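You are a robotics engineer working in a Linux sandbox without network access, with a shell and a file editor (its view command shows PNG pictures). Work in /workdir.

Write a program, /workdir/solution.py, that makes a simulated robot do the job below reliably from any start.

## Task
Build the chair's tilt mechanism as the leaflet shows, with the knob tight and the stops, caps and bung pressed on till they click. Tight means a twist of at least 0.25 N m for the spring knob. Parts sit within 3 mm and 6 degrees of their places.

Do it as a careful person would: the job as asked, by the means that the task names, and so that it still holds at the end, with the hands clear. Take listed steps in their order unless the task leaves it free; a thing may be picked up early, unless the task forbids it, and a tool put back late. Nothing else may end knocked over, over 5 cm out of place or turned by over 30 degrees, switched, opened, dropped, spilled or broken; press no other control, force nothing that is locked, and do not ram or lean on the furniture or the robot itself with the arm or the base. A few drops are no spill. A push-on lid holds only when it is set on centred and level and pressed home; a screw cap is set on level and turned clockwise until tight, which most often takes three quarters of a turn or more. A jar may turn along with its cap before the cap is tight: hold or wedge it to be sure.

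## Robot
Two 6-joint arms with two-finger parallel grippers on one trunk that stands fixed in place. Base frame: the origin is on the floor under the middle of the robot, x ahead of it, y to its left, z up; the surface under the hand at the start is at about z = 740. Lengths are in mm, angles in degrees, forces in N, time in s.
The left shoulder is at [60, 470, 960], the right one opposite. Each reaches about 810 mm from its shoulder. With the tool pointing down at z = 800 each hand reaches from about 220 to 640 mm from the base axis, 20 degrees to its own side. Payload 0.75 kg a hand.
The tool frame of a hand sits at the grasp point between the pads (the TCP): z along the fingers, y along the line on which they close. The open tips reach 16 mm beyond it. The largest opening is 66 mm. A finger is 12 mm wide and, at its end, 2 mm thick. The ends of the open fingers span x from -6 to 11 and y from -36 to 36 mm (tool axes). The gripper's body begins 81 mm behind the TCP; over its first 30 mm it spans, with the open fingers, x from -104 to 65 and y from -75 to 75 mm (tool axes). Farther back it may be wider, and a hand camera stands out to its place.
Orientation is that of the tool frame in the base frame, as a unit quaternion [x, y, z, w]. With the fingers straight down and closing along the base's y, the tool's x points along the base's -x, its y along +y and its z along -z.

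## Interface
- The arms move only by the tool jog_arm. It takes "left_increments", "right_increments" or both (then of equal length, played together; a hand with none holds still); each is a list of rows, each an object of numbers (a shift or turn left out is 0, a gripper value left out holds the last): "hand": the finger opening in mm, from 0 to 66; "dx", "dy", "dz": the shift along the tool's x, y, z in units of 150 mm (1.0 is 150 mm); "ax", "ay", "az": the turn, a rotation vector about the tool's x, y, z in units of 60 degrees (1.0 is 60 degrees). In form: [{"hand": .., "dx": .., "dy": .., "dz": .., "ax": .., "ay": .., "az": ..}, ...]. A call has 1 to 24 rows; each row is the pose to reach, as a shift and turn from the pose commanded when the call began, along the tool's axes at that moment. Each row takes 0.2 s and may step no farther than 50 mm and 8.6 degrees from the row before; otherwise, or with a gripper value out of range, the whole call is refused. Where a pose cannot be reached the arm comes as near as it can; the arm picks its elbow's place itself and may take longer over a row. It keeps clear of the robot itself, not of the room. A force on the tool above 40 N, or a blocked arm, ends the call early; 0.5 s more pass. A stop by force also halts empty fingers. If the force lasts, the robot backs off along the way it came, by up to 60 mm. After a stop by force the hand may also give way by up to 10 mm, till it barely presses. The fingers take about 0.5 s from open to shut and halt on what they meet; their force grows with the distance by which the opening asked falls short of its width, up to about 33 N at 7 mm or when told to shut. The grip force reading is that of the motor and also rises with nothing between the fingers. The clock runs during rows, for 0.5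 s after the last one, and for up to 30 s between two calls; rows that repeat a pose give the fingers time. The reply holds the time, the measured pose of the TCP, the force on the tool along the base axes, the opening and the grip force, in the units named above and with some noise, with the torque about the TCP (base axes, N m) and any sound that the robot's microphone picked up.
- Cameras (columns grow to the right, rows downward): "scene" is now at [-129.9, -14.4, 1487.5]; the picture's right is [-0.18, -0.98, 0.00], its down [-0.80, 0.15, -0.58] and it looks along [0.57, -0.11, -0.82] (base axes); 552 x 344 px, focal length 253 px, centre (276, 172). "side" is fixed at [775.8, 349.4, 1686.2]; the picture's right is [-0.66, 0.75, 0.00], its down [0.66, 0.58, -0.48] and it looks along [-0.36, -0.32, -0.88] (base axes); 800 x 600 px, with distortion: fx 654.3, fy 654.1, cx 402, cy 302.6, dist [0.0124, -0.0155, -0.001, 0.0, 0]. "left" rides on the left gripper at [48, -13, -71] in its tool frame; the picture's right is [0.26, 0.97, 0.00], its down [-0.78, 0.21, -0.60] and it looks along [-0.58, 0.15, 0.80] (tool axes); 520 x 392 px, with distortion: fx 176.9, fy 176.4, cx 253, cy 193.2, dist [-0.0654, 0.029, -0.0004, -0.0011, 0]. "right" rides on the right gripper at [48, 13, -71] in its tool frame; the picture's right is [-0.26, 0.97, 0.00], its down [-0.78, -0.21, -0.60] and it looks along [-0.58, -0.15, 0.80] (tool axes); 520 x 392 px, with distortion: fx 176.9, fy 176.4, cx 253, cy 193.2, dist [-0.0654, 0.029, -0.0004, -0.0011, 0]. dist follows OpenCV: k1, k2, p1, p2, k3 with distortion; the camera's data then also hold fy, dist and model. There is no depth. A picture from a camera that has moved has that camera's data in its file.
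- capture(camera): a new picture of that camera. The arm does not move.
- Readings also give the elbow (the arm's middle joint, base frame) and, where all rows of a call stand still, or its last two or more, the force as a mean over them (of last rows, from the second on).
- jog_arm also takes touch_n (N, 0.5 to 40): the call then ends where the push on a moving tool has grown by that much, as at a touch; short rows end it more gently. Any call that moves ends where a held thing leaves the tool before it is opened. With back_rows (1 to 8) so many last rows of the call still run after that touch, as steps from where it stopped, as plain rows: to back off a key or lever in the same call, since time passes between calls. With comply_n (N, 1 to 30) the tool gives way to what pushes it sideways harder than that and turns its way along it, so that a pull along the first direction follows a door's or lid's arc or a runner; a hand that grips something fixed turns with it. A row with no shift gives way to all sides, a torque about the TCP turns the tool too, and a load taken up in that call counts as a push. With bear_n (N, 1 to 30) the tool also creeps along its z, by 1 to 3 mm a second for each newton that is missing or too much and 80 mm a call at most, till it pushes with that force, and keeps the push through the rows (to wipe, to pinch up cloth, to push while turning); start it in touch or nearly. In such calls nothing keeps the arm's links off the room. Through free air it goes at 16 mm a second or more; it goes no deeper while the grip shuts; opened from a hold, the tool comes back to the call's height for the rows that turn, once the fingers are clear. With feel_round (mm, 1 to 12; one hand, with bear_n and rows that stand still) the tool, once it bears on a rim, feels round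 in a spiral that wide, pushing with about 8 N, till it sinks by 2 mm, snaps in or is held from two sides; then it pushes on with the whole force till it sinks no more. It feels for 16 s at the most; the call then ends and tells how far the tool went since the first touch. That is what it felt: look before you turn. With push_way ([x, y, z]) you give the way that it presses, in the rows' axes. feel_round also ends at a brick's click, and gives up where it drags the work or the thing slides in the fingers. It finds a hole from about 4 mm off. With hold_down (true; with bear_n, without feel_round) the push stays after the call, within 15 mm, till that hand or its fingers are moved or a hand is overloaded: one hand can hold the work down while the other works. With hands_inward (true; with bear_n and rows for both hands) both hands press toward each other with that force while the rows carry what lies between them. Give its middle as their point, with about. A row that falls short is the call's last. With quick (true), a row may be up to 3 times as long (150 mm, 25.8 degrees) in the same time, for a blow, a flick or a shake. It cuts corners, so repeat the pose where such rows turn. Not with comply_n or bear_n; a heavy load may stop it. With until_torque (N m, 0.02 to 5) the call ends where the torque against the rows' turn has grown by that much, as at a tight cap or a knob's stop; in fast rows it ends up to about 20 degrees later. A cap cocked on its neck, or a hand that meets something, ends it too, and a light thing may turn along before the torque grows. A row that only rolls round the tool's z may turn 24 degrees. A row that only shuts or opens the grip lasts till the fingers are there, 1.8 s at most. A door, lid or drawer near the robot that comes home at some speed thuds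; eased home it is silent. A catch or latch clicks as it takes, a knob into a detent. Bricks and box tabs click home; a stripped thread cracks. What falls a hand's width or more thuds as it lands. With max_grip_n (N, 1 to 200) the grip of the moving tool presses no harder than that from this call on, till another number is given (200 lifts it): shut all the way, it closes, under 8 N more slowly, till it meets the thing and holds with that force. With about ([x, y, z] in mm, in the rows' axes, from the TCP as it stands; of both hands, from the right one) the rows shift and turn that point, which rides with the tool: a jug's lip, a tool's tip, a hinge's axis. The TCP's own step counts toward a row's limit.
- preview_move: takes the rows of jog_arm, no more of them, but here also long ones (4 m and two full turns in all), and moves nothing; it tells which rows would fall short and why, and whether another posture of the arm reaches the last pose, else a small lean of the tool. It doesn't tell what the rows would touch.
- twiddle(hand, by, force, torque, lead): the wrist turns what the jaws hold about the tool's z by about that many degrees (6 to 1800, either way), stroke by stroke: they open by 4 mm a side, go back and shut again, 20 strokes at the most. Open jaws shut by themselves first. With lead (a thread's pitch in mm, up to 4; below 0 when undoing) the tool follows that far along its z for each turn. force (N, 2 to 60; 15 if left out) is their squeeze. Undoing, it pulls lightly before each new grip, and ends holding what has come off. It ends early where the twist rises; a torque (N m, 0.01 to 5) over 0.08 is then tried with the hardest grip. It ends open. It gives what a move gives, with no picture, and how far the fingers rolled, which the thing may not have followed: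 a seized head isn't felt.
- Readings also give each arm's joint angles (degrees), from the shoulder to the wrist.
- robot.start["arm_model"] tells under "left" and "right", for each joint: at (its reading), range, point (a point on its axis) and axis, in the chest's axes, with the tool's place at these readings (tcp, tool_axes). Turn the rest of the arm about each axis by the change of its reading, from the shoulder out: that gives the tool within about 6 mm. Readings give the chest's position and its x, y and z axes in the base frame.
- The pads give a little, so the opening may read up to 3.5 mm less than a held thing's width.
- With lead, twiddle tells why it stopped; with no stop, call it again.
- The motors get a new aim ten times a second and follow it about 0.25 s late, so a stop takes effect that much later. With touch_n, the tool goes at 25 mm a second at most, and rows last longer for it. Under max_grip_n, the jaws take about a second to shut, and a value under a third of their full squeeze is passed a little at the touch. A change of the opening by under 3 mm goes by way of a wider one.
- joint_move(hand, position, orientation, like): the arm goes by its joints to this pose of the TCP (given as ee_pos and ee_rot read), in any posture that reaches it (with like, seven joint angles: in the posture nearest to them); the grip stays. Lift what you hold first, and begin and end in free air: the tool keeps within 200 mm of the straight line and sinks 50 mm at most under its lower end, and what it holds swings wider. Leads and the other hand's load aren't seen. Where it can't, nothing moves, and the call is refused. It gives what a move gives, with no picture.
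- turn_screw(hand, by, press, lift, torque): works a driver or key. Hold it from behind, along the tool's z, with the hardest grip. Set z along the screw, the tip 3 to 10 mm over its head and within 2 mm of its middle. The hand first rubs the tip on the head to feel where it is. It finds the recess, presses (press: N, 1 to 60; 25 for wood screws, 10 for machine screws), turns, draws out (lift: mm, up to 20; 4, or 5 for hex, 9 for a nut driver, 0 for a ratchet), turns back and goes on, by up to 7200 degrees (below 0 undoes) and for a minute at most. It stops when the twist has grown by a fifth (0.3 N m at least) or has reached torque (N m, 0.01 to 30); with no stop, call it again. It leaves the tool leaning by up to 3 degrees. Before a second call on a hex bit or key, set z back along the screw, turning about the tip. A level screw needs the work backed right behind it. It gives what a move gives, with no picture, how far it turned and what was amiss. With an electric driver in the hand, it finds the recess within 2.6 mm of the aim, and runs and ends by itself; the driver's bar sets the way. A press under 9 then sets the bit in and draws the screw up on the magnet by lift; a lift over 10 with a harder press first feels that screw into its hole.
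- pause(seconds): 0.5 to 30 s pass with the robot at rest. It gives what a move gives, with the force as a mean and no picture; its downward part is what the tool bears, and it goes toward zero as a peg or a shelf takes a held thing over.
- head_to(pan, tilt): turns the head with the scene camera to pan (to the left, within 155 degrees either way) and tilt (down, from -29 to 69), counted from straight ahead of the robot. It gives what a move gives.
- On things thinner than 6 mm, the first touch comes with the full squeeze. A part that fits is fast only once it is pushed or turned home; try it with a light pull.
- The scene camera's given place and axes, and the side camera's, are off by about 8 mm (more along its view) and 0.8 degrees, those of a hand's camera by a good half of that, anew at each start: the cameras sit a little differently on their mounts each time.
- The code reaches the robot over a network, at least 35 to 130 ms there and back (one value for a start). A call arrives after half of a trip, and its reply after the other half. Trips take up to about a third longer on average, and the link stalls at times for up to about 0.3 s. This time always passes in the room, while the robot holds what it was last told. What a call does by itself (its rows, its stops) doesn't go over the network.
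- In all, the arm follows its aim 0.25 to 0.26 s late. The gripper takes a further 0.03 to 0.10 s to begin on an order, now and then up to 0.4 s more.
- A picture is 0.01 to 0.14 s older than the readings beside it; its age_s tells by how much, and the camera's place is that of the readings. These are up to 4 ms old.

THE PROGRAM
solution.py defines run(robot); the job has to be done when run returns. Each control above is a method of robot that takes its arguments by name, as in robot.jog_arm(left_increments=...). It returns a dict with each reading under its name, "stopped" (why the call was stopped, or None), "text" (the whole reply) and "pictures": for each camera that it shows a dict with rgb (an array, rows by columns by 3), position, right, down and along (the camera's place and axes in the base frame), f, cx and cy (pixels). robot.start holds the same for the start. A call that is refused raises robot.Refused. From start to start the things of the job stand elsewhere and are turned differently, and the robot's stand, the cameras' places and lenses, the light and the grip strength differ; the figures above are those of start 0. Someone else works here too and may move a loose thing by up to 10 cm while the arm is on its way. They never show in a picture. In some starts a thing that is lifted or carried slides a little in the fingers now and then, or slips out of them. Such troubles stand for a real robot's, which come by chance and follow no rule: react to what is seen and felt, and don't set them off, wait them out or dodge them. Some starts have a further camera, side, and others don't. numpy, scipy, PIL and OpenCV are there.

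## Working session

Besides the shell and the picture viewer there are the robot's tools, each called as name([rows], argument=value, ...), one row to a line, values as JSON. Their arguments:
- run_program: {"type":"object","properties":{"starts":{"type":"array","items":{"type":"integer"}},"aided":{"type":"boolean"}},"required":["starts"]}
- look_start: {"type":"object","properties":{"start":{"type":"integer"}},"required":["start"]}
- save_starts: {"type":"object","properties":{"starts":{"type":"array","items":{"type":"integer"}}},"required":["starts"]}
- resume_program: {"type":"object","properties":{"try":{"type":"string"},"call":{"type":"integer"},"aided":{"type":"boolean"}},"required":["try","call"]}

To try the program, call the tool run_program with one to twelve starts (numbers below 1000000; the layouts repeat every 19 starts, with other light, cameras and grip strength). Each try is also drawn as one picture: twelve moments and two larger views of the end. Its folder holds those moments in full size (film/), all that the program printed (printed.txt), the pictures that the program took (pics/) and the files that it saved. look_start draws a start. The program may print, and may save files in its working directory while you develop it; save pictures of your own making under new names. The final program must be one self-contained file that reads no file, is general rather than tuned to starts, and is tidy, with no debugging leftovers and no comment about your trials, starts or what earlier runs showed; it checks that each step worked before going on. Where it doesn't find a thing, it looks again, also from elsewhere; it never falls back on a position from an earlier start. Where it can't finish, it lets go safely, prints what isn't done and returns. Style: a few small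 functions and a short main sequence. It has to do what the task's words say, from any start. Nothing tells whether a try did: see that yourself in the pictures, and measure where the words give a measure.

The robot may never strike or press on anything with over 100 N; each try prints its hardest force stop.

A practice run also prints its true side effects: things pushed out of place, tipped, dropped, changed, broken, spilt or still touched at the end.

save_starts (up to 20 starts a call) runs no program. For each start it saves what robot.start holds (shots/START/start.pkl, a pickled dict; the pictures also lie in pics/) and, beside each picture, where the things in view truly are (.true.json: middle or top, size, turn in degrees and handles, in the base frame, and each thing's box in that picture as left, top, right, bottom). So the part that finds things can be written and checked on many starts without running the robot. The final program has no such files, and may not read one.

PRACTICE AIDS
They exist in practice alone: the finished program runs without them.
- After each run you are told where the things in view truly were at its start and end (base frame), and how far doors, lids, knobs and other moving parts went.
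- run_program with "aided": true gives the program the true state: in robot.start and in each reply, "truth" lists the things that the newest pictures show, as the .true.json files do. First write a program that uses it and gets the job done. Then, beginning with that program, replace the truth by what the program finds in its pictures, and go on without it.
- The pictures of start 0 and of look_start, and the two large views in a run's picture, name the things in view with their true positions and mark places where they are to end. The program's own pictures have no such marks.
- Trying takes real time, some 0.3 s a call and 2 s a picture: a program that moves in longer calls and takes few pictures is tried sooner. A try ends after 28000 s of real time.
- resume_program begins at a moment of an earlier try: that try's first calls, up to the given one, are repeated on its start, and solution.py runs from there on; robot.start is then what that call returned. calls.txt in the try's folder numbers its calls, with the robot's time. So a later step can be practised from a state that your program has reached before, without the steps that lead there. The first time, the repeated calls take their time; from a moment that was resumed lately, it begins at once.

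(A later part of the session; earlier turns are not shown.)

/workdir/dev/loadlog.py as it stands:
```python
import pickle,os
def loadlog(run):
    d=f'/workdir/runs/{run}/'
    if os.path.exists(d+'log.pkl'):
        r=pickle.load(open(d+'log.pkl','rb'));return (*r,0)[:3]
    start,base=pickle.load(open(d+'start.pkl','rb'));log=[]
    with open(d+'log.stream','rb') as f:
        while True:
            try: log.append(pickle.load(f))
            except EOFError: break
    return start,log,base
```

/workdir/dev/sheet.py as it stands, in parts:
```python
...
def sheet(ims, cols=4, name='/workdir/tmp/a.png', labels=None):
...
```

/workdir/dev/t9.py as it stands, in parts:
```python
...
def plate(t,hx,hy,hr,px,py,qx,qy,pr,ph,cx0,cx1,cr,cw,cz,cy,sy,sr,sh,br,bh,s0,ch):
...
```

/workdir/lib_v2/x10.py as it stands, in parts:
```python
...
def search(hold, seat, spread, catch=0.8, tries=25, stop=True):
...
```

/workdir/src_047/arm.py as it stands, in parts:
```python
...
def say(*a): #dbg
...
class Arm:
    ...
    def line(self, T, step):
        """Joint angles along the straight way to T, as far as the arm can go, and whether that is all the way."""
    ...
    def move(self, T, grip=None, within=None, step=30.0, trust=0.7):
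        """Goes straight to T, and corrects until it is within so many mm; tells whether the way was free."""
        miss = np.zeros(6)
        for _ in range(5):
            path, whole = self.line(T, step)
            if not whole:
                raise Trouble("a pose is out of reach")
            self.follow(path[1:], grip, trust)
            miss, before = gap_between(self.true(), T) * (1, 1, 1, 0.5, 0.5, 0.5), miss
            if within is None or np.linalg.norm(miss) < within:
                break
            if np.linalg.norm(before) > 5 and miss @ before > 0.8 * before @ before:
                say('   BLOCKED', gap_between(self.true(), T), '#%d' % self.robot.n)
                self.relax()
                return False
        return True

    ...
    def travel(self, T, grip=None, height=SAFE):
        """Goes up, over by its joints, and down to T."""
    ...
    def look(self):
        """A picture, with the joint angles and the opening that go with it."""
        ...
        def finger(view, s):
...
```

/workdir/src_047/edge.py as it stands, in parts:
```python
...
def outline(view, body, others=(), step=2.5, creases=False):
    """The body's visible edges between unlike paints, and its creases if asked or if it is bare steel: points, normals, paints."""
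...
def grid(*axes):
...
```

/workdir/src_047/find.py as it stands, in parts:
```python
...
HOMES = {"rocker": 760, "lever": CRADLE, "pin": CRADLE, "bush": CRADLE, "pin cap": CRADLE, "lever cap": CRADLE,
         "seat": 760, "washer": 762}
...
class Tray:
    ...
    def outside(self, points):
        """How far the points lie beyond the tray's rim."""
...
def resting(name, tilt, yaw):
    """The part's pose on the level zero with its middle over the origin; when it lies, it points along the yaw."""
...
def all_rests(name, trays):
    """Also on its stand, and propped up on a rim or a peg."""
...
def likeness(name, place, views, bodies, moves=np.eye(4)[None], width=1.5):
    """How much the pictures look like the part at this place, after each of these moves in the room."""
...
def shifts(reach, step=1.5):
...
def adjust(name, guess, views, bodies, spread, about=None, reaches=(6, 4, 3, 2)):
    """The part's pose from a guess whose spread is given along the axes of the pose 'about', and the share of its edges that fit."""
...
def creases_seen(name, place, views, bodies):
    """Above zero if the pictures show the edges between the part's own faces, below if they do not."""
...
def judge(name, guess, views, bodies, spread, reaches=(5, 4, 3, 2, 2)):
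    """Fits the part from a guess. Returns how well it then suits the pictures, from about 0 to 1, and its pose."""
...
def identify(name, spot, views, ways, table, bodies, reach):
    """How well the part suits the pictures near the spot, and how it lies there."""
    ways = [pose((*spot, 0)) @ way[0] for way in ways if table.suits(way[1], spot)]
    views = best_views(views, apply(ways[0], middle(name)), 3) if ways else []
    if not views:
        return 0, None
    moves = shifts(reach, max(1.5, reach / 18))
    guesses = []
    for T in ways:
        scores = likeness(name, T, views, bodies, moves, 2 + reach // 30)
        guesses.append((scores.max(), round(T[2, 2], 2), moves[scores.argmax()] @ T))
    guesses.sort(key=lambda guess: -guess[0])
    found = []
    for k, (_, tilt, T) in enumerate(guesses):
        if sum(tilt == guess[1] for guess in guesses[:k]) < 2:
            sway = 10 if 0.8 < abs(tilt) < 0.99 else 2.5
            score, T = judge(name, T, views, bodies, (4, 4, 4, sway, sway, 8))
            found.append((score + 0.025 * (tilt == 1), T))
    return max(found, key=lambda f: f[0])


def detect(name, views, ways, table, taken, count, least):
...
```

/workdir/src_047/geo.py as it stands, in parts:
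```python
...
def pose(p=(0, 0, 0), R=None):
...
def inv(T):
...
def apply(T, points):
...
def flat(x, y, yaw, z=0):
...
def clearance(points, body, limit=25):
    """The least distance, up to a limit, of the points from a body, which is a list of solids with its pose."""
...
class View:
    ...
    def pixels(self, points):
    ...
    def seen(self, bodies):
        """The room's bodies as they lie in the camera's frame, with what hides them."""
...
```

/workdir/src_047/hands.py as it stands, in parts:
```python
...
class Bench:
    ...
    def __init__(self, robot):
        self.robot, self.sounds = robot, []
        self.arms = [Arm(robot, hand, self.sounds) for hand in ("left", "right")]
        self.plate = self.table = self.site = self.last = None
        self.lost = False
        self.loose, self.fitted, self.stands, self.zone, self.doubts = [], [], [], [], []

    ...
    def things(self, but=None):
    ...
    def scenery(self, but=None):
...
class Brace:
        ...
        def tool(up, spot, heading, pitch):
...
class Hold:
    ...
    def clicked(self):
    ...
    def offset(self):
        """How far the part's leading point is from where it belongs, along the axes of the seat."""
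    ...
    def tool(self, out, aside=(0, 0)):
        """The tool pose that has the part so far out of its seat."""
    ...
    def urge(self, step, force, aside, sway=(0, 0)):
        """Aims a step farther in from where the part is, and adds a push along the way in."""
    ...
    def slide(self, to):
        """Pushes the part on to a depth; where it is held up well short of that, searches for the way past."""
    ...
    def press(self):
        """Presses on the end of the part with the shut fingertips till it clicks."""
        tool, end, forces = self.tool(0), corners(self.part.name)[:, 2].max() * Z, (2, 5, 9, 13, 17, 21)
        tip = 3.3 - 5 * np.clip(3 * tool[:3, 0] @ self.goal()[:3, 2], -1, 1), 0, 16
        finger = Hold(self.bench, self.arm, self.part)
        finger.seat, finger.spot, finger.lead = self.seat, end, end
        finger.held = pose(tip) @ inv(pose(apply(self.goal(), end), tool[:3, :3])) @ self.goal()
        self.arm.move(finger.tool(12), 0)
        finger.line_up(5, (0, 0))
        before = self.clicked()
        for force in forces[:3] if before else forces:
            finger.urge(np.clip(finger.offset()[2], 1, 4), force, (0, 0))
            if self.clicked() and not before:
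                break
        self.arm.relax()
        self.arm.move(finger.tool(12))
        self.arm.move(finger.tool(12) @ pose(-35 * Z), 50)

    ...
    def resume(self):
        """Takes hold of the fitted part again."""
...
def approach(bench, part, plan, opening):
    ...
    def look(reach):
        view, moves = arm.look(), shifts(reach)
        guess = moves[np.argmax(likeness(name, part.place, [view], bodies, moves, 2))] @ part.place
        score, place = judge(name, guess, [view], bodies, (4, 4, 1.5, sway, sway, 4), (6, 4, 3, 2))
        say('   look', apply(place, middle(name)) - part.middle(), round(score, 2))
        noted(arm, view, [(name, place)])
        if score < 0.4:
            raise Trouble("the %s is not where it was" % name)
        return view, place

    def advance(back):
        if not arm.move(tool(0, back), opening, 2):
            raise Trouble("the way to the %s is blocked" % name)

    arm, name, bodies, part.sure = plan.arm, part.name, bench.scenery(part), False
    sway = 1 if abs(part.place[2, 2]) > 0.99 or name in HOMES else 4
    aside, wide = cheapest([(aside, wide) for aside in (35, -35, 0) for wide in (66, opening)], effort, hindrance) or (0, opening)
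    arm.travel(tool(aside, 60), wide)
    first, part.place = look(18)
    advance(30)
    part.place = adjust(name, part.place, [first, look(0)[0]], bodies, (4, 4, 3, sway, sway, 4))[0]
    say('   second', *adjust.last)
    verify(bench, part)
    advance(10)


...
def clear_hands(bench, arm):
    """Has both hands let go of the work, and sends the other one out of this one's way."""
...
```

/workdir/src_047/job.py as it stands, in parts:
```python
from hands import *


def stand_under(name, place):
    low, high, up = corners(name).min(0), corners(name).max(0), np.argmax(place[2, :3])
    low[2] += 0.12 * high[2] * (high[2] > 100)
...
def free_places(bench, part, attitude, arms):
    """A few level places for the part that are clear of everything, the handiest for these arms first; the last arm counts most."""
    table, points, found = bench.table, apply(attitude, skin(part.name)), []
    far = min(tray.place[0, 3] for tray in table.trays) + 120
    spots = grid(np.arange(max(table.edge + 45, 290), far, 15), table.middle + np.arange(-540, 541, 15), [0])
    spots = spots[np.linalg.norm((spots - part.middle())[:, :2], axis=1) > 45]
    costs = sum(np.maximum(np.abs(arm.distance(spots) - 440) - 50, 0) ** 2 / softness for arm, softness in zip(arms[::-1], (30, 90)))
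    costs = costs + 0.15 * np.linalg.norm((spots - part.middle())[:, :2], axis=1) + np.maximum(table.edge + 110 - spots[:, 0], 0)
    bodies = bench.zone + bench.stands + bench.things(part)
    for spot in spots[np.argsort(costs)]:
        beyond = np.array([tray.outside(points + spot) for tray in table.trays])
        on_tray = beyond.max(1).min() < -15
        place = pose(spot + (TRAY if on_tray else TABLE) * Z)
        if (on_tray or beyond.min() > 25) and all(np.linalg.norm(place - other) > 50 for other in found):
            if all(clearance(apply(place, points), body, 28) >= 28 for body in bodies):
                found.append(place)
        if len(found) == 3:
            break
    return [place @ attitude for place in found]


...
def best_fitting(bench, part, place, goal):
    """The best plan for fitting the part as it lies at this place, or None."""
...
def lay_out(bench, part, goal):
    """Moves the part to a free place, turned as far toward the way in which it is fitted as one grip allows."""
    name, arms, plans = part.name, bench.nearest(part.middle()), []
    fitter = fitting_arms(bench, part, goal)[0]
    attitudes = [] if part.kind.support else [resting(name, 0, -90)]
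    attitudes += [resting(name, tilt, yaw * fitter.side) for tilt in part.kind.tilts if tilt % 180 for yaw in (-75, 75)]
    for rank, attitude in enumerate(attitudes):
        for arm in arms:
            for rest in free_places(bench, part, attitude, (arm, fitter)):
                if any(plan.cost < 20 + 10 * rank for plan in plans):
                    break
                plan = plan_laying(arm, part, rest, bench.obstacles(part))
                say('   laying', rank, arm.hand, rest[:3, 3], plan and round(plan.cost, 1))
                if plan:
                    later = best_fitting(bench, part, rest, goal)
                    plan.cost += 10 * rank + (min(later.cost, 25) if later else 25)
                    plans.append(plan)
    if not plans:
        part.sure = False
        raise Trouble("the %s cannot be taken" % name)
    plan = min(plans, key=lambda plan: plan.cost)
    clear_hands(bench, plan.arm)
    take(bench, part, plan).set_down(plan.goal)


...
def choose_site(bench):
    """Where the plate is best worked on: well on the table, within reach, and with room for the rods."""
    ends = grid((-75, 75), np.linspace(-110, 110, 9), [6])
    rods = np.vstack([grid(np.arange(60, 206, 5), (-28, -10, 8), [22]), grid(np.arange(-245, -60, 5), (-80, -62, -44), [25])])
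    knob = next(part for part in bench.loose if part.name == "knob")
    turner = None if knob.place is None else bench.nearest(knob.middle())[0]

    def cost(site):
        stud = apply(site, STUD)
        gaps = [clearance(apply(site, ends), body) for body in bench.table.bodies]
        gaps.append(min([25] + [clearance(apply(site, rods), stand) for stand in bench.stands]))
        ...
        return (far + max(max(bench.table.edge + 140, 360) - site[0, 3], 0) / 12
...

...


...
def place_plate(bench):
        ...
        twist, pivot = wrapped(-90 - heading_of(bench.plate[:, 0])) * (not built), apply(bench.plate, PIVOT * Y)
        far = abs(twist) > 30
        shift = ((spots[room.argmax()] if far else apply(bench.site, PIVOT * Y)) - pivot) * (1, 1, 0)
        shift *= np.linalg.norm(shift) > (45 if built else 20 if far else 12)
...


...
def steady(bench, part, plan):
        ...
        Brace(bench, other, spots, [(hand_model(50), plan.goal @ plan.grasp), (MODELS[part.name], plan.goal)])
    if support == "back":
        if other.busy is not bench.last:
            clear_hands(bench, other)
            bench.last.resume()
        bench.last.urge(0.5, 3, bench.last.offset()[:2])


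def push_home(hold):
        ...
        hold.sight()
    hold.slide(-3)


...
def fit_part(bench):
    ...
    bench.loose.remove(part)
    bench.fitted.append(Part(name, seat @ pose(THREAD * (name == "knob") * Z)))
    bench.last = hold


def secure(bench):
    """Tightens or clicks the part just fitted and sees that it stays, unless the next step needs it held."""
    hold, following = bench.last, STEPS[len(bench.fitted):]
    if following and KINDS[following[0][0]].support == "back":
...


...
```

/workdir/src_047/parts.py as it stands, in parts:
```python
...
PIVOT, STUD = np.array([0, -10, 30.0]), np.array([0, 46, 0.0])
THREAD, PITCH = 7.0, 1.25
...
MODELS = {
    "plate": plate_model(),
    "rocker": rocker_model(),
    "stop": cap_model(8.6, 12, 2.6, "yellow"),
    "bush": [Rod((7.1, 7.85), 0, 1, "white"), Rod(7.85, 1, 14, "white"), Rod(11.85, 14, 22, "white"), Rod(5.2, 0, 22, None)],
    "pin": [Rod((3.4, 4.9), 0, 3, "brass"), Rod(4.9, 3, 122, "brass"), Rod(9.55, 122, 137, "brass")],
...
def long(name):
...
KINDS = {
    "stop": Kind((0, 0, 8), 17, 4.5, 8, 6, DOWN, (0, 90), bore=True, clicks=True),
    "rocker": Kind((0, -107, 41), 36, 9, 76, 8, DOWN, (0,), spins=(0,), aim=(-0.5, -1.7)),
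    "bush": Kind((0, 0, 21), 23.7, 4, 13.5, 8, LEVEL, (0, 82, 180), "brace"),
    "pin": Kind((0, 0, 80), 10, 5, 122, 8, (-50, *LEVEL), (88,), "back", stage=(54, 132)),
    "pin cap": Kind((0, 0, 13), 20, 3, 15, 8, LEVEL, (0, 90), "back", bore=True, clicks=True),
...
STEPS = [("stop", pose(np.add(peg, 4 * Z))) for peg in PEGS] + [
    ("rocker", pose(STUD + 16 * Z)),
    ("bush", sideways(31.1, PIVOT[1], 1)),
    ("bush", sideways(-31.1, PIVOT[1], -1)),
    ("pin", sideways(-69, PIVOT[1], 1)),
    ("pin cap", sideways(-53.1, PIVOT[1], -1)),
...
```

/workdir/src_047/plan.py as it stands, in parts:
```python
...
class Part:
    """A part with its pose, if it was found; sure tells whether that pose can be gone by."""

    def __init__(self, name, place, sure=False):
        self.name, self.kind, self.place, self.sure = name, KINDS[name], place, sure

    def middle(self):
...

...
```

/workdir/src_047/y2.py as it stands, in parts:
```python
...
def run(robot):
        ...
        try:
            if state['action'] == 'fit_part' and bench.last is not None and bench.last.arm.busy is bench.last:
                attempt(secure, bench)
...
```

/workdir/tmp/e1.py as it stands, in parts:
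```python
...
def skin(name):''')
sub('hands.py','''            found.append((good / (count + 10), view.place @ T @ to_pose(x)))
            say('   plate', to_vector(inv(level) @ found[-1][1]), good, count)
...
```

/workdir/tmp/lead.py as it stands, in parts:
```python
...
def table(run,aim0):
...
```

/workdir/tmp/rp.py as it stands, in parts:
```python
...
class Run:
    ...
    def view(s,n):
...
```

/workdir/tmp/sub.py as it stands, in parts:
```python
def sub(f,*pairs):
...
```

View /workdir/tmp/a.png

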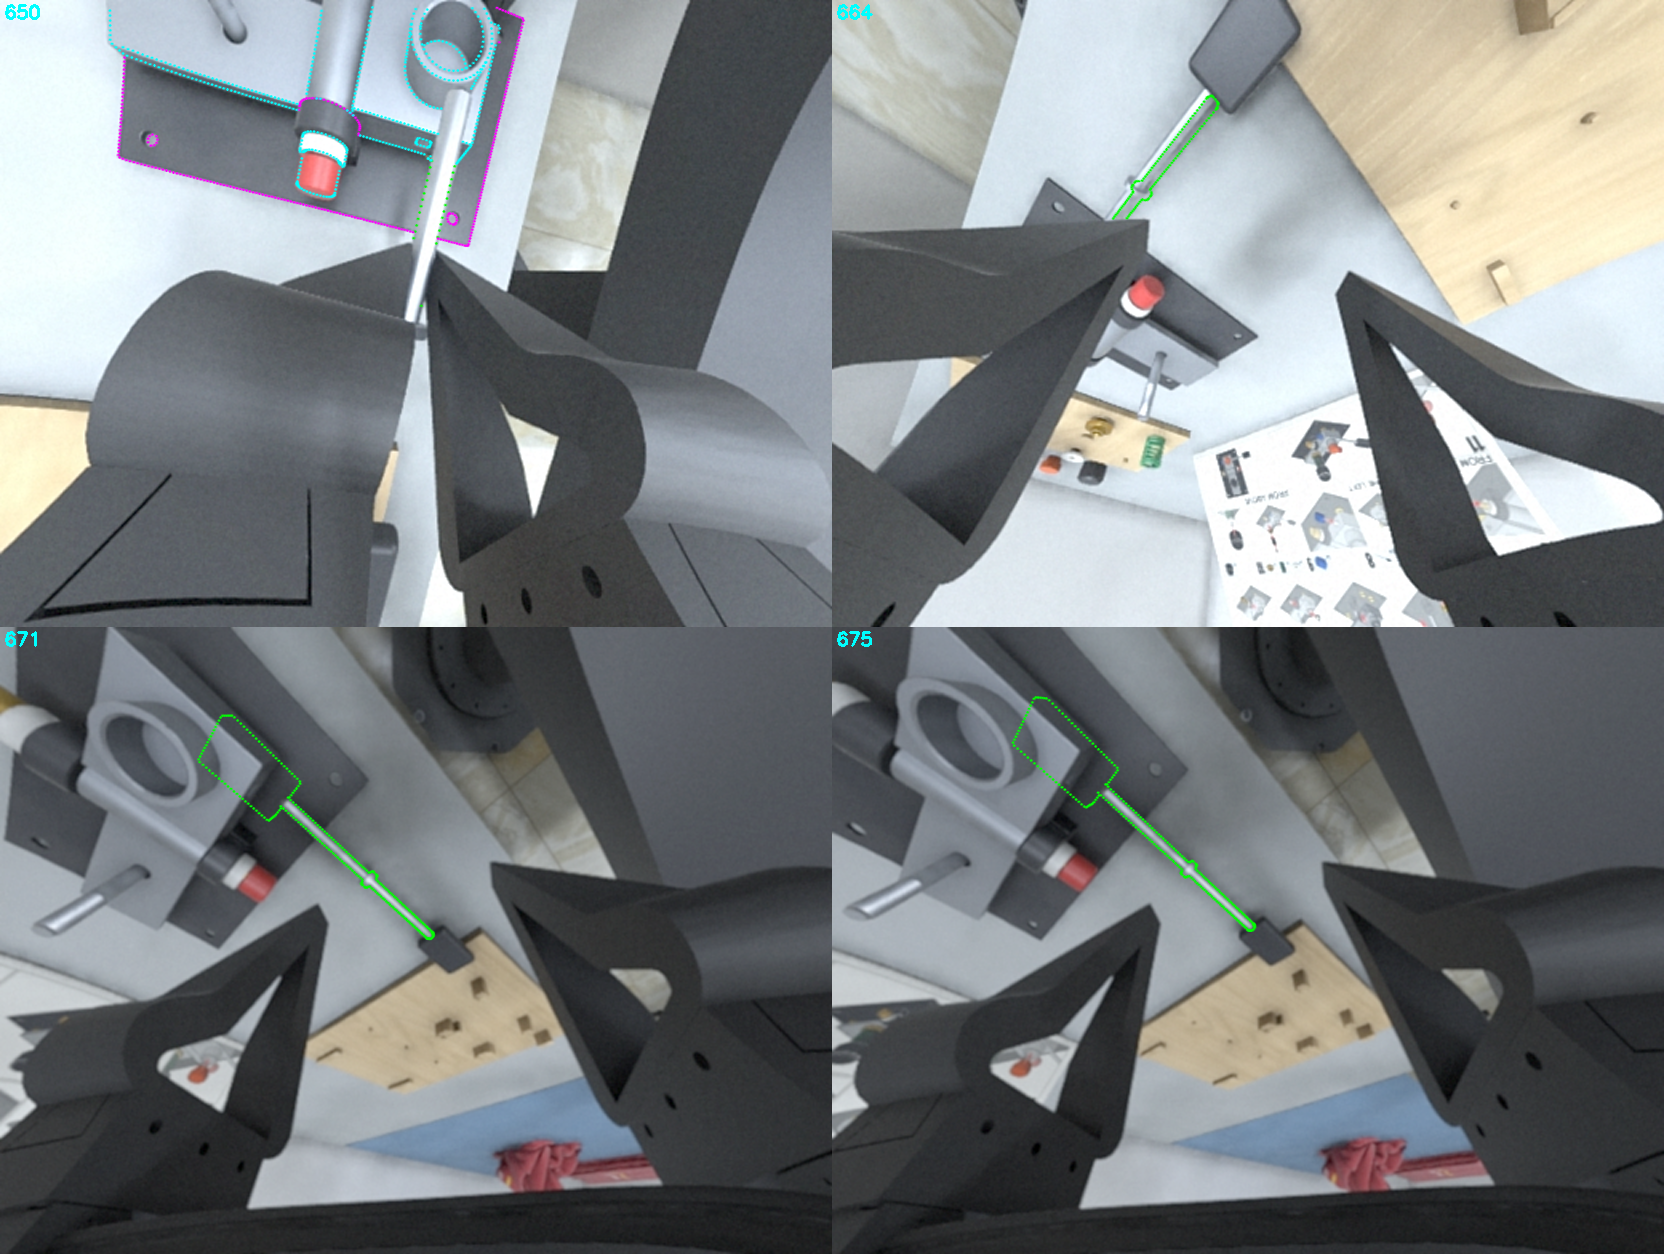

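```bash
cd /workdir; cat tmp/calls.py; python tmp/calls.py 047_start117 778 795 | cut -c1-330
```

```text
import sys,pickle,numpy as np
sys.path.insert(0,'/workdir/src')
sys.path.append('/workdir/dev')
from loadlog import loadlog
np.set_printoptions(precision=1,suppress=True,linewidth=200)
def extra(reply):
    return [l for l in reply['text'].split('\n') if l and not l.startswith(('left_', 'right_', 'chest', 'head pan', 'time_s', 'left joints', 'right joints', 'stops so far'))]
st,log,base=loadlog(sys.argv[1])
a,b=int(sys.argv[2]),int(sys.argv[3])
for i in range(a,b+1):
    n,k,o=log[i-1-base]
    if n=='capture':
        print(i,'capture',k['camera'],[(t['name'],t['centre']) for t in o.get('truth',[]) if len(sys.argv)>4 and sys.argv[4] in t['name']]);continue
    h='left' if 'left_increments' in k else 'right'
    rows=k.get(h+'_increments',[{}])
    print(i,o['time_s'],h[0],len(rows),rows[0].get('hand',''),np.array(o[h+'_ee_pos']),'gap',o[h+'_finger_gap'],'F',np.array(o[h+'_ft_force']),[l[:90] for l in extra(o)])
778 1144.6 l 4  [336.7 -51.8 778. ] gap 0.0 F [ 4.6 -9.7 -3.8] []
779 1145.8 l 3 50.0 [331.3 -38.9 811.7] gap 49.8 F [ 4.1 -8.5 -3.7] []
780 capture left []
781 1150.6 l 19  [358.  402.7 957.2] gap 49.8 F [ 6.2 -2.6  0.5] []
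782 1155.2 r 20 66.0 [ 361.4 -179.3  907.1] gap 66.0 F [-3.8 -3.6  0.1] []
783 1156.6 r 4 66.0 [ 361.5 -178.8  843.7] gap 66.0 F [0.4 1.3 2.6] []
784 capture right []
785 1158.3 r 5  [ 276.6 -109.5  841.3] gap 66.0 F [-2.  -4.1  0.9] []
786 capture right []
787 1163.2 l 20 33.5 [366.7 -60.8 888.5] gap 33.0 F [ 4.4 14.5 10.4] ['left hand out of reach, approached as far as the arm can: row 18 (row 18: the arm would me']
788 1167.7 l 18  [342.4 378.5 944.5] gap 34.0 F [ 5.8 -2.8 -1. ] []
789 1171.9 l 20 33.5 [352.6 -66.4 885.7] gap 33.7 F [ 1.3 17.9  9. ] ['left hand out of reach, approached as far as the arm can: row 18 (row 18: the arm would me']
790 1176.4 l 18  [346.4 378.  947.9] gap 34.0 F [ 5.8 -3.3  0.7] []
791 1180.6 l 20 33.5 [354.  -65.8 885.1] gap 33.7 F [ 3.3 19.4 10.5] ['left hand out of reach, approached as far as the arm can: row 18 (row 18: the arm would me']
792 1185.1 l 18  [344.8 376.1 940.7] gap 34.0 F [ 5.8 -1.9 -0.7] []
793 1189.3 l 20 33.5 [346.1 -67.3 882.1] gap 33.7 F [ 3.  16.6  7.6] ['left hand out of reach, approached as far as the arm can: row 18 (row 18: the arm would me']
794 1190.1 r 20  [ 284.5 -126.2  830. ] gap 66.0 F [ -1.8 -15.8  -5.4] ['right hand out of reach, approached as far as the arm can: row 1 (row 1: the arm would mee']
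795 1194.3 l 18  [348.3 376.2 944.2] gap 34.0 F [ 5.5 -2.9 -0.1] []
```

```bash
cd /workdir; for r in 120 128 129; do echo "--- $r"; grep -v -E "^\s+(land|plate |u[0-9]|L )" runs/047_start$r/out.txt | grep -B9 -A9 TROUBLE | sed 's/  */ /g' | cut -c1-160; done; python - <<'E'
import glob,re,numpy as np,collections
d=collections.defaultdict(list)
for f in sorted(glob.glob('/workdir/runs/04[5-7]_*/out.txt')):
    k=0
    for l in open(f):
        if l.startswith('take '): name=' '.join(l.split()[1:3]) if l.split()[2]=='cap' else l.split()[1];k=0
        if l.startswith('   look') :
            k+=1
            if k==1: d[name].append((np.linalg.norm([float(x) for x in re.search(r'\[(.*?)\]',l)[1].split()][:2]),float(l.split()[-1])))
for k,v in d.items():
    v=np.array(v);print(k,len(v),np.round(np.sort(v[:,0])[-6:],1),np.sort(v[:,1])[:5])
E
```

```text
--- 120
spin right 101 90
plate at [368.4 -58.6] 1
drag right [38.2, -10.0, 13.0, -90.0, 0.0] [-13.4 -1.6 -0. ] 2.6
plate at [360.7 -64.4] 2
inspect stop left (0, -20, 75) [497.5 118.9 745.9] 0.49 (array([497.6, 118. , 739.8, -0.3, 0.1, -0. ]), 0.42879770387829563)
 true [ 49.6 -33. -0.2] tilt 0 0
plans stop [None, ('left', 6.6)]
take stop left 6.6 [497.6 118. 745.8] [ 2.1 3.7 19.2 87.8 -152.1 3.8]
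 look [18. 3. 0.] -0.05
TROUBLE the stop is not where it was #110
CHECKPOINT 110 cpu 26 mb 224 10:29
===== 0 fit_part #110
plate at [360.7 -64.4] 2
inspect stop left (0, -20, 75) [497.6 118. 745.8] -0.02 (array([512.6, 103. , 740. , 0. , 0. , 0. ]), 0.22657629832904544)
detect stop 0.95(440 152)
inspect stop left (0, -20, 75) [440.9 152.3 747.2] 0.93 (array([442.3, 153.1, 740.9, -1.1, -0.2, -0. ]), 0.43947916285646427)
 true [-5.8 2.2 0.9] tilt 0 1
plans stop [None, ('left', 5.9)]
take stop left 5.9 [442.2 153.2 746.9] [ 1.1 -4.1 19.2 -107.1 -139.6 -4.7]
--- 128
plate at [ 371.3 -123. ] -7
spin right -19 270
plate at [ 372.9 -125.9] -3
inspect stop left (0, -20, 75) [469.5 43. 743.8] 0.95 (array([470.3, 41. , 741.2, -0.9, -0.2, -0. ]), 0.42565939835686956)
 true [-6.8 -0.9 1.2] tilt 0 1
plans stop [('right', 10.3), ('left', 11.6)]
take stop right 10.3 [470.2 41.1 747.2] [ -7.5 -4.3 16.3 -161.1 -43.2 -43.2]
 look [ 1.5 -2.7 -0.2] 0.93
 BLOCKED [-2.2 2.8 3. 0.4 -0.4 0.5] #201
TROUBLE the way to the stop is blocked #202
CHECKPOINT 202 cpu 30 mb 221 10:32
===== 1 fit_part #202
plate at [ 372.9 -125.9] -3
inspect stop left (0, -20, 75) [471.7 38.4 746.9] 0.92 (array([470.4, 41.3, 740.9, -0.4, -0.4, 0. ]), 0.4402338786897719)
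 true [-6.6 -0.6 0.9] tilt 0 1
plans stop [('right', 10.3), ('left', 11.7)]
take stop right 10.3 [470.4 41.4 746.9] [ -7.5 -4.3 16.3 -161.1 -43.2 -43.2]
 look [ 1. -2.8 -0.3] 0.93
 look [0.3 1.1 0.1] 0.9
--
 laying 2 left [381.6 38. 748.6] None
 laying 2 left [471.6 8. 748.6] None
 laying 2 left [441.6 53. 748.6] None
 laying 2 right [ 441.6 -262. 748.6] 14.1
 laying 2 right [ 501.6 -262. 748.6] 14.1
 laying 2 right [ 531.6 -382. 760.6] 15.1
take stop left 48.3 [425.1 10.9 747.1] [ 2.9 -10.8 -0.2 -36.5 28. 100.2]
 look [ 0.3 0.2 -0.1] 0.94
 look [0. 0. 0.] -0.09
TROUBLE the stop is not where it was #293
CHECKPOINT 293 cpu 65 mb 221 10:36
===== 2 fit_part #293
plate at [ 373.2 -125.7] -3
inspect stop left (0, -20, 75) [425.4 11.1 747.1] -0.03 (array([413.4, -3.9, 740. , 0. , 0. , 0. ]), 0.4355142941598992)
detect stop 0.95(481 18) 0.93(479 19)
inspect stop left (0, -20, 75) [481.1 18.1 745.3] 0.95 (array([479.7, 19.4, 741.2, -0.5, -0.4, 0. ]), -0.7194786190976084)
 true [-6.4 -1.5 1.2] tilt 180 179
 laying 0 left [365. 43.8 740. ] None
 laying 0 left [425. 13.8 740. ] None
--- 129
===== 10 fit_part #593
plate at [347.8 -34.1] 0
plans seat [('right', 5.7), None]
take seat right 5.7 [ 420.8 -258.9 768. ] [ 0. 3.3 17.5 127.3 -127.3 -0. ]
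 look [0.5 0.2 0. ] 0.9
 look [-0. -0.3 -0.1] 0.87
 second [ 0.1 -0.1 -0.3 -0.1 0.1 -0. ] [181 198]
 true [1.4 1.3 1.6] tilt 0 1
 grasp [ 0.6 0. -0. -0.1 -0. -0.4] 36.2
TROUBLE the right arm was stopped: stopped in row 6 (right hand): the held thing left the tool; the commanded pose is now the measured one #609
CHECKPOINT 609 cpu 52 mb 225 10:58
===== 10 fit_part #609
recover seat 0.0 [ 421.4 -258.5 796.7]
plate at [347.8 -34.1] 0
inspect seat right (0, -5, 75) [ 421.4 -258.4 758. ] 0.97 (array([ 421. , -259. , 761.4, 2.2, 0.7, 0. ]), False)
 true [1.1 0.8 1.4] tilt 0 2
plans seat [('right', 5.9), None]
take seat right 5.9 [ 421.1 -259.2 767.4] [ -1.7 2.9 17.5 155.9 -90. 0. ]
 look [-0.2 0.4 -0.3] 0.88
stop 113 [ 3.   3.1  3.3  4.2  4.3 18.2] [-0.05  0.8   0.81  0.81  0.83]
rocker 24 [1.8 1.8 1.8 1.9 2.  7.4] [0.74 0.77 0.77 0.78 0.8 ]
bush 49 [ 2.2  2.3  2.3  2.4  2.6 20.9] [0.67 0.73 0.74 0.75 0.75]
pin 24 [ 3.7  3.9  4.2  5.5  7.3 14.3] [0.6  0.66 0.68 0.73 0.77]
pin cap 27 [3.  3.  3.4 3.8 3.9 4. ] [0.88 0.89 0.89 0.9  0.9 ]
lever 24 [2.6 2.7 2.7 2.8 3.3 4.3] [0.71 0.72 0.72 0.73 0.73]
lever cap 21 [1.7 1.8 1.9 2.  2.2 2.3] [0.79 0.79 0.79 0.8  0.8 ]
seat 22 [1.9 1.9 2.  2.  2.1 2.2] [0.84 0.86 0.88 0.88 0.89]
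spring 32 [1.3 1.3 1.4 1.8 2.5 3.8] [0.71 0.75 0.78 0.79 0.81]
washer 21 [1.5 1.7 1.9 2.  2.3 2.6] [0.87 0.89 0.89 0.89 0.9 ]
knob 59 [1.6 1.6 1.7 1.8 2.5 2.7] [0.6  0.72 0.74 0.77 0.78]
bung 24 [1.1 1.2 1.3 1.4 1.4 1.5] [0.74 0.75 0.76 0.81 0.82]
```

```bash
cd /workdir; python tmp/o.py 047_start128 2 2 1 | grep -v None$ | cut -c1-150 | head -70; python tmp/moved.py 047_start128 'tilt stop' | head -30; python tmp/calls.py 047_start128 195 202 | cut -c1-150
```

```text
===== 2 fit_part #257
inspect stop left (0, -5, 75 [481.4 374.2 752.2] 0.89 ([480.3, 378.1, 750.6, 83.9, -58.3, 84.2], -0.00
laying 0 left [365 43.8 740] 16.2
plans stop [('right', 7.0, None]
laying 0 left [425 13.8 740] 10.9
plans stop [('right', 7.0, None]
take stop left 17.9 [482.4 372.5 750.6] [9.7 0 15 147.4 0 -103.2]
look [-0.1 1.1 -0.2] 0.8
look [-0.5 -0.2 -0.1] 0.83
inspect stop left (0, -20, 75 [425.5 13.1 749.5] 0.96 ([425.1, 10.9, 741.1, 0.2, -0.2, 0], -0.87
laying 1 left [381.6 49.5 748.6] 13.3
laying 1 left [471.6 19.5 748.6] 16.7
laying 1 left [441.6 64.5 748.6] 13.5
laying 1 right [441.6 -250.5 748.6] 14.1
laying 1 right [501.6 -250.5 748.6] 15.0
laying 1 right [531.6 -370.5 760.6] 15.8
laying 2 right [441.6 -262 748.6] 14.1
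laying 2 right [501.6 -262 748.6] 14.1
laying 2 right [531.6 -382 760.6] 15.1
take stop left 48.3 [425.1 10.9 747.1] [2.9 -10.8 -0.2 -36.5 28 100.2]
look [0.3 0.2 -0.1] 0.94
look [0 0 0] -0.09
TROUBLE the stop is not where it was #293
===== 2 fit_part #293
inspect stop left (0, -20, 75 [425.4 11.1 747.1] -0.03 ([413.4, -3.9, 740 , 0 , 0 , 0], 0.43
detect stop 0.95(481 18 0.93(479 19
inspect stop left (0, -20, 75 [481.1 18.1 745.3] 0.95 ([479.7, 19.4, 741.2, -0.5, -0.4, 0], -0.71
laying 1 left [381.6 49.5 748.6] 13.3
laying 1 left [426.6 19.5 748.6] 13.2
laying 1 left [456.6 64.5 748.6] 14.2
laying 1 right [486.6 -250.5 748.6] 14.8
laying 1 right [441.6 -280.5 748.6] 13.7
laying 1 right [531.6 -280.5 748.6] 15.8
laying 2 right [486.6 -262 748.6] 14.4
laying 2 right [441.6 -292 748.6] 15.1
laying 2 right [531.6 -292 748.6] 15.3
take stop left 48.2 [479.6 19.5 747.2] [-11.5 -3.1 0.8 -5.9 44.7 14.2]
look [0.9 2.1 -0.2] 0.97
look [0.7 -0.3 0] 0.97
inspect stop left (0, -20, 75 [427 11.5 750.4] 0.89 ([430.3, 17.2, 749.7, 54 , -76.4, 55.2], 0.06
laying 0 left [365 43.8 740] 31.6
plans stop [('right', 7.0, None]
laying 0 left [425 58.8 740] 24.0
plans stop [('right', 9.9, None]
laying 0 left [470 28.8 740] 23.2
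plans stop [('right', 10.0, None]
laying 0 right [440 -256.2 740] 10.2
plans stop [('right', 6.4, None]
take stop right 16.6 [428.3 11.6 749.8] [11.6 0 10.9 0 -120 0]
look [-1.2 0.1 -0.6] 0.89
look [0.9 0.4 -0.1] 0.92
inspect stop right (0, -5, 75 [440.1 -256.4 749.7] 0.97 ([439.4, -255.1, 740.1, 0.6, -1.9, 0], 0.55
plans stop [('right', 6.4, None]
take stop right 6.4 [439.2 -255.2 746.1] [4.1 1.1 19.2 22.8 -173.5 1]
look [0.2 0.1 -0.2] 0.94
look [-0.5 -0.4 -0.3] 0.93
inhand [-0.1 -0.1 -0.1] 3 0
     L[0.6 0.4 14.4]
inhand [-0.5 -0.4 0.2] 2 1
     L[0.6 -0.5 9.7] u0[-0.5 -0.2 6.4] u0[0.3 -0.7 4.7] u0[0.2 -0.6 3.6] u2[0.1 -0.4 0.5] ['heard: snap'] #384
inhand [-1.8 -0.7 0.4] 3 1
seen [-0.8 -0.7 0.4] [] #386
     L[-0.1 -0.2 6.1] u2[3.3 -1.9 0.2] u5[3.1 -1.8 -0.1] u9[3 -1.6 -0.5]
sounds ['snap']
TRUE stop [0.7 -0.5 0] yaw 0.0 tilt 0 plate [375.0, -127.0] -87.0
047_start128 0 tilt stop [488.0, 374.0, 749.0] yaw -159.0 tilt 90
047_start128 0 tilt stop [281.0, 76.0, 746.0] yaw -154.0 tilt 0
047_start128 0 tilt stop [433.0, 64.0, 746.0] yaw 104.0 tilt 0
047_start128 90 tilt stop [477.0, 42.0, 746.0] yaw 55.0 tilt 0
047_start128 144 tilt stop [305.0, -113.0, 854.0] yaw 21.0 tilt 2
047_start128 149 tilt stop [303.0, -112.0, 763.0] yaw 21.0 tilt 2
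047_start128 158 tilt stop [303.0, -114.0, 750.0] yaw -7.0 tilt 1
047_start128 233 tilt stop [307.0, -147.0, 858.0] yaw 133.0 tilt 1
047_start128 237 tilt stop [308.0, -150.0, 766.0] yaw 133.0 tilt 1
047_start128 245 tilt stop [309.0, -148.0, 750.0] yaw 134.0 tilt 1
047_start128 284 tilt stop [431.0, 12.0, 746.0] yaw 84.0 tilt 180
047_start128 293 tilt stop [486.0, 21.0, 746.0] yaw 84.0 tilt 180
047_start128 327 tilt stop [434.0, 13.0, 749.0] yaw 165.0 tilt 90
047_start128 359 tilt stop [447.0, -254.0, 746.0] yaw 30.0 tilt 0
047_start128 373 tilt stop [469.0, -132.0, 856.0] yaw -87.0 tilt 3
047_start128 378 tilt stop [470.0, -135.0, 765.0] yaw -87.0 tilt 2
047_start128 386 tilt stop [470.0, -134.0, 750.0] yaw -87.0 tilt 3
047_start128 945 tilt stop [304.0, -152.0, 750.0] yaw 133.0 tilt 0
195 346.0 l 13  [364.  399.2 957.6] gap 66.0 F [ 6.3 -0.8  0.2] []
196 350.7 r 20 66.0 [ 469.3 -221.8  947.1] gap 66.0 F [-6.6 -5.  -0.7] []
197 355.3 r 20 66.0 [453.1   2.  871.3] gap 66.0 F [1.7 0.  2.2] []
198 356.4 r 3 66.0 [450.9   4.6 811.1] gap 66.0 F [0.8 1.4 2.9] []
199 capture right []
200 357.7 r 3 29.0 [449.3  37.5 787.7] gap 28.8 F [-6.8 -9.3  2.1] []
201 358.6 r 2 29.0 [449.   38.  788.2] gap 28.8 F [ 5.1  7.  -3.5] []
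202 359.8 r 3  [449.5  38.6 788.2] gap 28.8 F [ 2.6  3.2 -1. ] []
```

```bash
cd /workdir/tmp; grep -h BLOCKED ../runs/04[5-7]_*/out.txt; python - <<'E'
from sub import sub
sub('arm.py',
'''        for _ in range(5):
            path, whole = self.line(T, step)''','''        for slack in (0, 7, 5, 5, 5):
            path, whole = self.line(T, step)''',
'''            if np.linalg.norm(before) > 5 and miss''','''            if np.linalg.norm(before) > slack and miss''')
sub('plan.py',
'''    """A part with its pose, if it was found; sure tells whether that pose can be gone by."""

    def __init__(self, name, place, sure=False):
        self.name, self.kind, self.place, self.sure = name, KINDS[name], place, sure
''','''    """A part with its pose, if it was found; sure tells whether that pose can be gone by, hold how it was fitted."""

    def __init__(self, name, place, sure=False, hold=None):
        self.name, self.kind, self.place, self.sure, self.hold = name, KINDS[name], place, sure, hold
''')
sub('hands.py',
'self.plate = self.table = self.site = self.last = None','self.plate = self.table = self.site = None',
'''            if self.clicked() and not before:
                break''','''            if (self.clicked() and not before) or finger.offset()[2] < -8:
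                break''',
'''    arm.travel(tool(aside, 60), wide)
    first, part.place = look(18)
''','''    arm.travel(tool(aside, 60), wide)
    expected, (first, part.place) = part.middle(), look(36 if long(name) else 18)
    if name in HOMES and np.linalg.norm(part.middle() - expected) > 9:
        for other in bench.loose:
            other.sure &= other.place is not None and other.middle()[1] * expected[1] < 0
''',
'view, moves = arm.look(), shifts(reach)','view, moves = arm.look(), shifts(reach, 1.5 + reach // 30)')
sub('job.py',
'''    if support == "back":
        if other.busy is not bench.last:
            clear_hands(bench, other)
            bench.last.resume()
        bench.last.urge(0.5, 3, bench.last.offset()[:2])''','''    if support == "back":
        last = bench.fitted[-1].hold
        if other.busy is not last:
            clear_hands(bench, other)
            last.resume()
        last.urge(0.5, 3, last.offset()[:2])''',
'''    bench.fitted.append(Part(name, seat @ pose(THREAD * (name == "knob") * Z)))
    bench.last = hold
''','''    bench.fitted.append(Part(name, seat @ pose(THREAD * (name == "knob") * Z), hold=hold))
''',
'hold, following = bench.last, STEPS','hold, following = bench.fitted[-1].hold, STEPS',
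'    hold.slide(-3)\n','    hold.slide(-10 if kind.stage else -3)\n',
'''    bodies = bench.zone + bench.stands + bench.things(part)''','''    bodies = bench.zone * (not long(part.name)) + bench.stands + bench.things(part)''',
'''if tilt % 180 for yaw in (-75, 75)]''','''if tilt % 180 for yaw in (-75, 75, 0, 180)]''',
'''        far = abs(twist) > 30
''','''        askew = apply(bench.site @ pose(PIVOT) @ flat(0, 0, -twist) @ pose(-PIVOT), PLATE_SIDES)
        far = abs(twist) > (30 if min(tray.outside(askew).min() for tray in bench.table.trays) > 6 else 7)
''',
'''    ends = grid((-75, 75), np.linspace(-110, 110, 9), [6])
''','',
'clearance(apply(site, ends), body)','clearance(apply(site, PLATE_SIDES), body)',
'''from hands import *

''','''from hands import *

PLATE_SIDES = grid((-75, 75), np.linspace(-110, 110, 9), [6])

''')
sub('find.py',
'''    for k, (_, tilt, T) in enumerate(guesses):
        if sum(tilt == guess[1] for guess in guesses[:k]) < 2:
            sway = 10 if 0.8 < abs(tilt) < 0.99 else 2.5
            score, T = judge(name, T, views, bodies, (4, 4, 4, sway, sway, 8))
            found.append((score + 0.025 * (tilt == 1), T))
    return max(found, key=lambda f: f[0])
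''','''    for k, (_, tilt, T) in enumerate(guesses):
        if sum(tilt == guess[1] and (not long(name) or T[:, 2] @ guess[2][:, 2] > 0) for guess in guesses[:k]) < 2:
            sway = 10 if 0.8 < abs(tilt) < 0.99 else 2.5
            score, T = judge(name, T, views, bodies, (4, 4, 4, sway, sway, 8))
            found.append((score + 0.025 * (tilt == 1), T))
    say('   identify', *['%.2f/%.2f' % (s, likeness(name, T, views, [])[0]) for s, T in found if long(name)])
    return max(found, key=lambda f: f[0] + (likeness(name, f[1], views, [])[0] if long(name) else 0))
''')
sub('y2.py',"if state['action'] == 'fit_part' and bench.last is not None and bench.last.arm.busy is bench.last:","if state['action'] == 'fit_part' and bench.fitted and bench.fitted[-1].hold.arm.busy is bench.fitted[-1].hold:")
E
cat > t1.py <<'E'
from rp import *
np.set_printoptions(precision=1,suppress=True,legacy='1.25')
r=Run('047_start132',664);b=r.b
part=[p for p in b.loose if p.name=='lever'][0]
for ns,spot in (((662,664),(310.6,14.6)),((669,671),(310.8,-36)),((673,675),(308.9,-26.6))):
    V=[r.view(n) for n in ns]
    s,T=identify('lever',np.array(spot),V,all_rests('lever',b.table.trays),b.table,b.scenery(part),54)
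    print(s,apply(T,middle('lever')),T[:3,2],T[:3,0])
    part.place=T
    print(best_fitting(b,part,T,b.plate@STEPS[8][1]))
for yaw in (-75,75,0,180): print(yaw,[T[:3,3] for T in free_places(b,part,resting('lever',89,yaw),b.arms[:1])])
E
OMP_NUM_THREADS=1 python t1.py
```

```text
   BLOCKED [-18.8 -22.5 -16.7  -0.    2.3  -1.7] #175
   BLOCKED [-18.3  -6.7 -28.    0.7   3.6  -0.4] #179
   BLOCKED [-0.2 -1.1  5.1 -0.5 -0.2  0. ] #281
   BLOCKED [ 2.2 -2.2  8.2 -0.7 -0.4  0.2] #141
   BLOCKED [ 0.4 -3.1 -4.6 -0.2  0.2  0.1] #961
   BLOCKED [ 2.8 -2.3  3.9  0.  -0.1 -0.3] #157
   BLOCKED [-2.8 -1.5 -3.9 -0.1  0.4 -0. ] #248
   BLOCKED [ 2.2 -5.2 -1.6 -0.2 -0.3 -0.2] #1007
   BLOCKED [-2.9  0.3 -4.5  0.5  0.7 -0.2] #177
   BLOCKED [-2.2  2.8  3.   0.4 -0.4  0.5] #201
   identify 0.67/0.54 0.23/0.28 0.65/0.57 0.47/0.44
0.6462154092482012 [312.4  12.5 748.2] [0.  1.  0.1] [-0.  -0.1  1. ]
plans lever [('left', 9.1)]
<plan.Plan object at 0x7f6a389742f0>
   identify 0.68/0.47 0.47/0.40 0.64/0.46 0.48/0.39
0.6759497177871792 [308.8 -26.7 751.4] [-0. -1. -0.] [-0. -0.  1.]
plans lever [None]
None
   identify 0.67/0.47 0.44/0.45 0.64/0.47
0.668526252086391 [307.6 -28.1 753.9] [-0.  -1.  -0.1] [-0.  -0.1  1. ]
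plans lever [None]
None
-75 [array([ 540.6, -133.1,  745.2])]
75 []
0 [array([434. ,  52.5, 745.2]), array([389. ,  22.5, 745.2]), array([539. , 382.5, 745.2])]
180 [array([236. ,  52.5, 745.2]), array([191. ,  22.5, 745.2]), array([341. , 382.5, 745.2])]
```

```bash
cd /workdir/tmp; cat > t2.py <<'E'
from rp import *
from sheet import sheet
np.set_printoptions(precision=1,suppress=True,legacy='1.25')
r=Run('047_start132',664);b=r.b
part=[p for p in b.loose if p.name=='lever'][0]
ims=[]
for ns,spot in (((662,664),(310.6,14.6)),((669,671),(310.8,-36))):
    V=[r.view(n) for n in ns]
    W=[w for w in all_rests('lever',b.table.trays) if w[0][1,2]>0]
    s,T=identify('lever',np.array(spot),V,W,b.table,b.scenery(part),54)
    print(s,apply(T,middle('lever')),T[:3,2],T[:3,0],adjust('lever',T,V,b.scenery(part),(4,4,4,2,2,2))[1],likeness('lever',T,V,b.scenery(part)),creases_seen('lever',T,V,b.scenery(part)))
    for v in V:
        z=2;im=cv2.resize(v.rgb,None,fx=z,fy=z,interpolation=cv2.INTER_CUBIC)
        P=outline(v,(MODELS['lever'],inv(v.place)@T),v.seen(b.scenery(part)),2)[0]
        for p in v.pixels(apply(inv(v.place)@T,P)): cv2.circle(im,tuple(np.round(((p+.5)*z-.5)*16).astype(int)),14,(0,255,0),-1,cv2.LINE_AA,4)
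        ims.append(im[:500,150:950])
sheet(ims,2)
E
OMP_NUM_THREADS=1 python t2.py
```

```text
   identify 0.65/0.57 0.47/0.44
0.6462154092482012 [312.4  12.5 748.2] [0.  1.  0.1] [-0.  -0.1  1. ] 0.8177083333333334 [0.6] 0.0037487545
   identify 0.47/0.40 0.48/0.39
0.47480836398014503 [308.9 -25.8 751.3] [0. 1. 0.] [-0. -0.  1.] 0.6017316017316018 [0.5] -0.10375601
```

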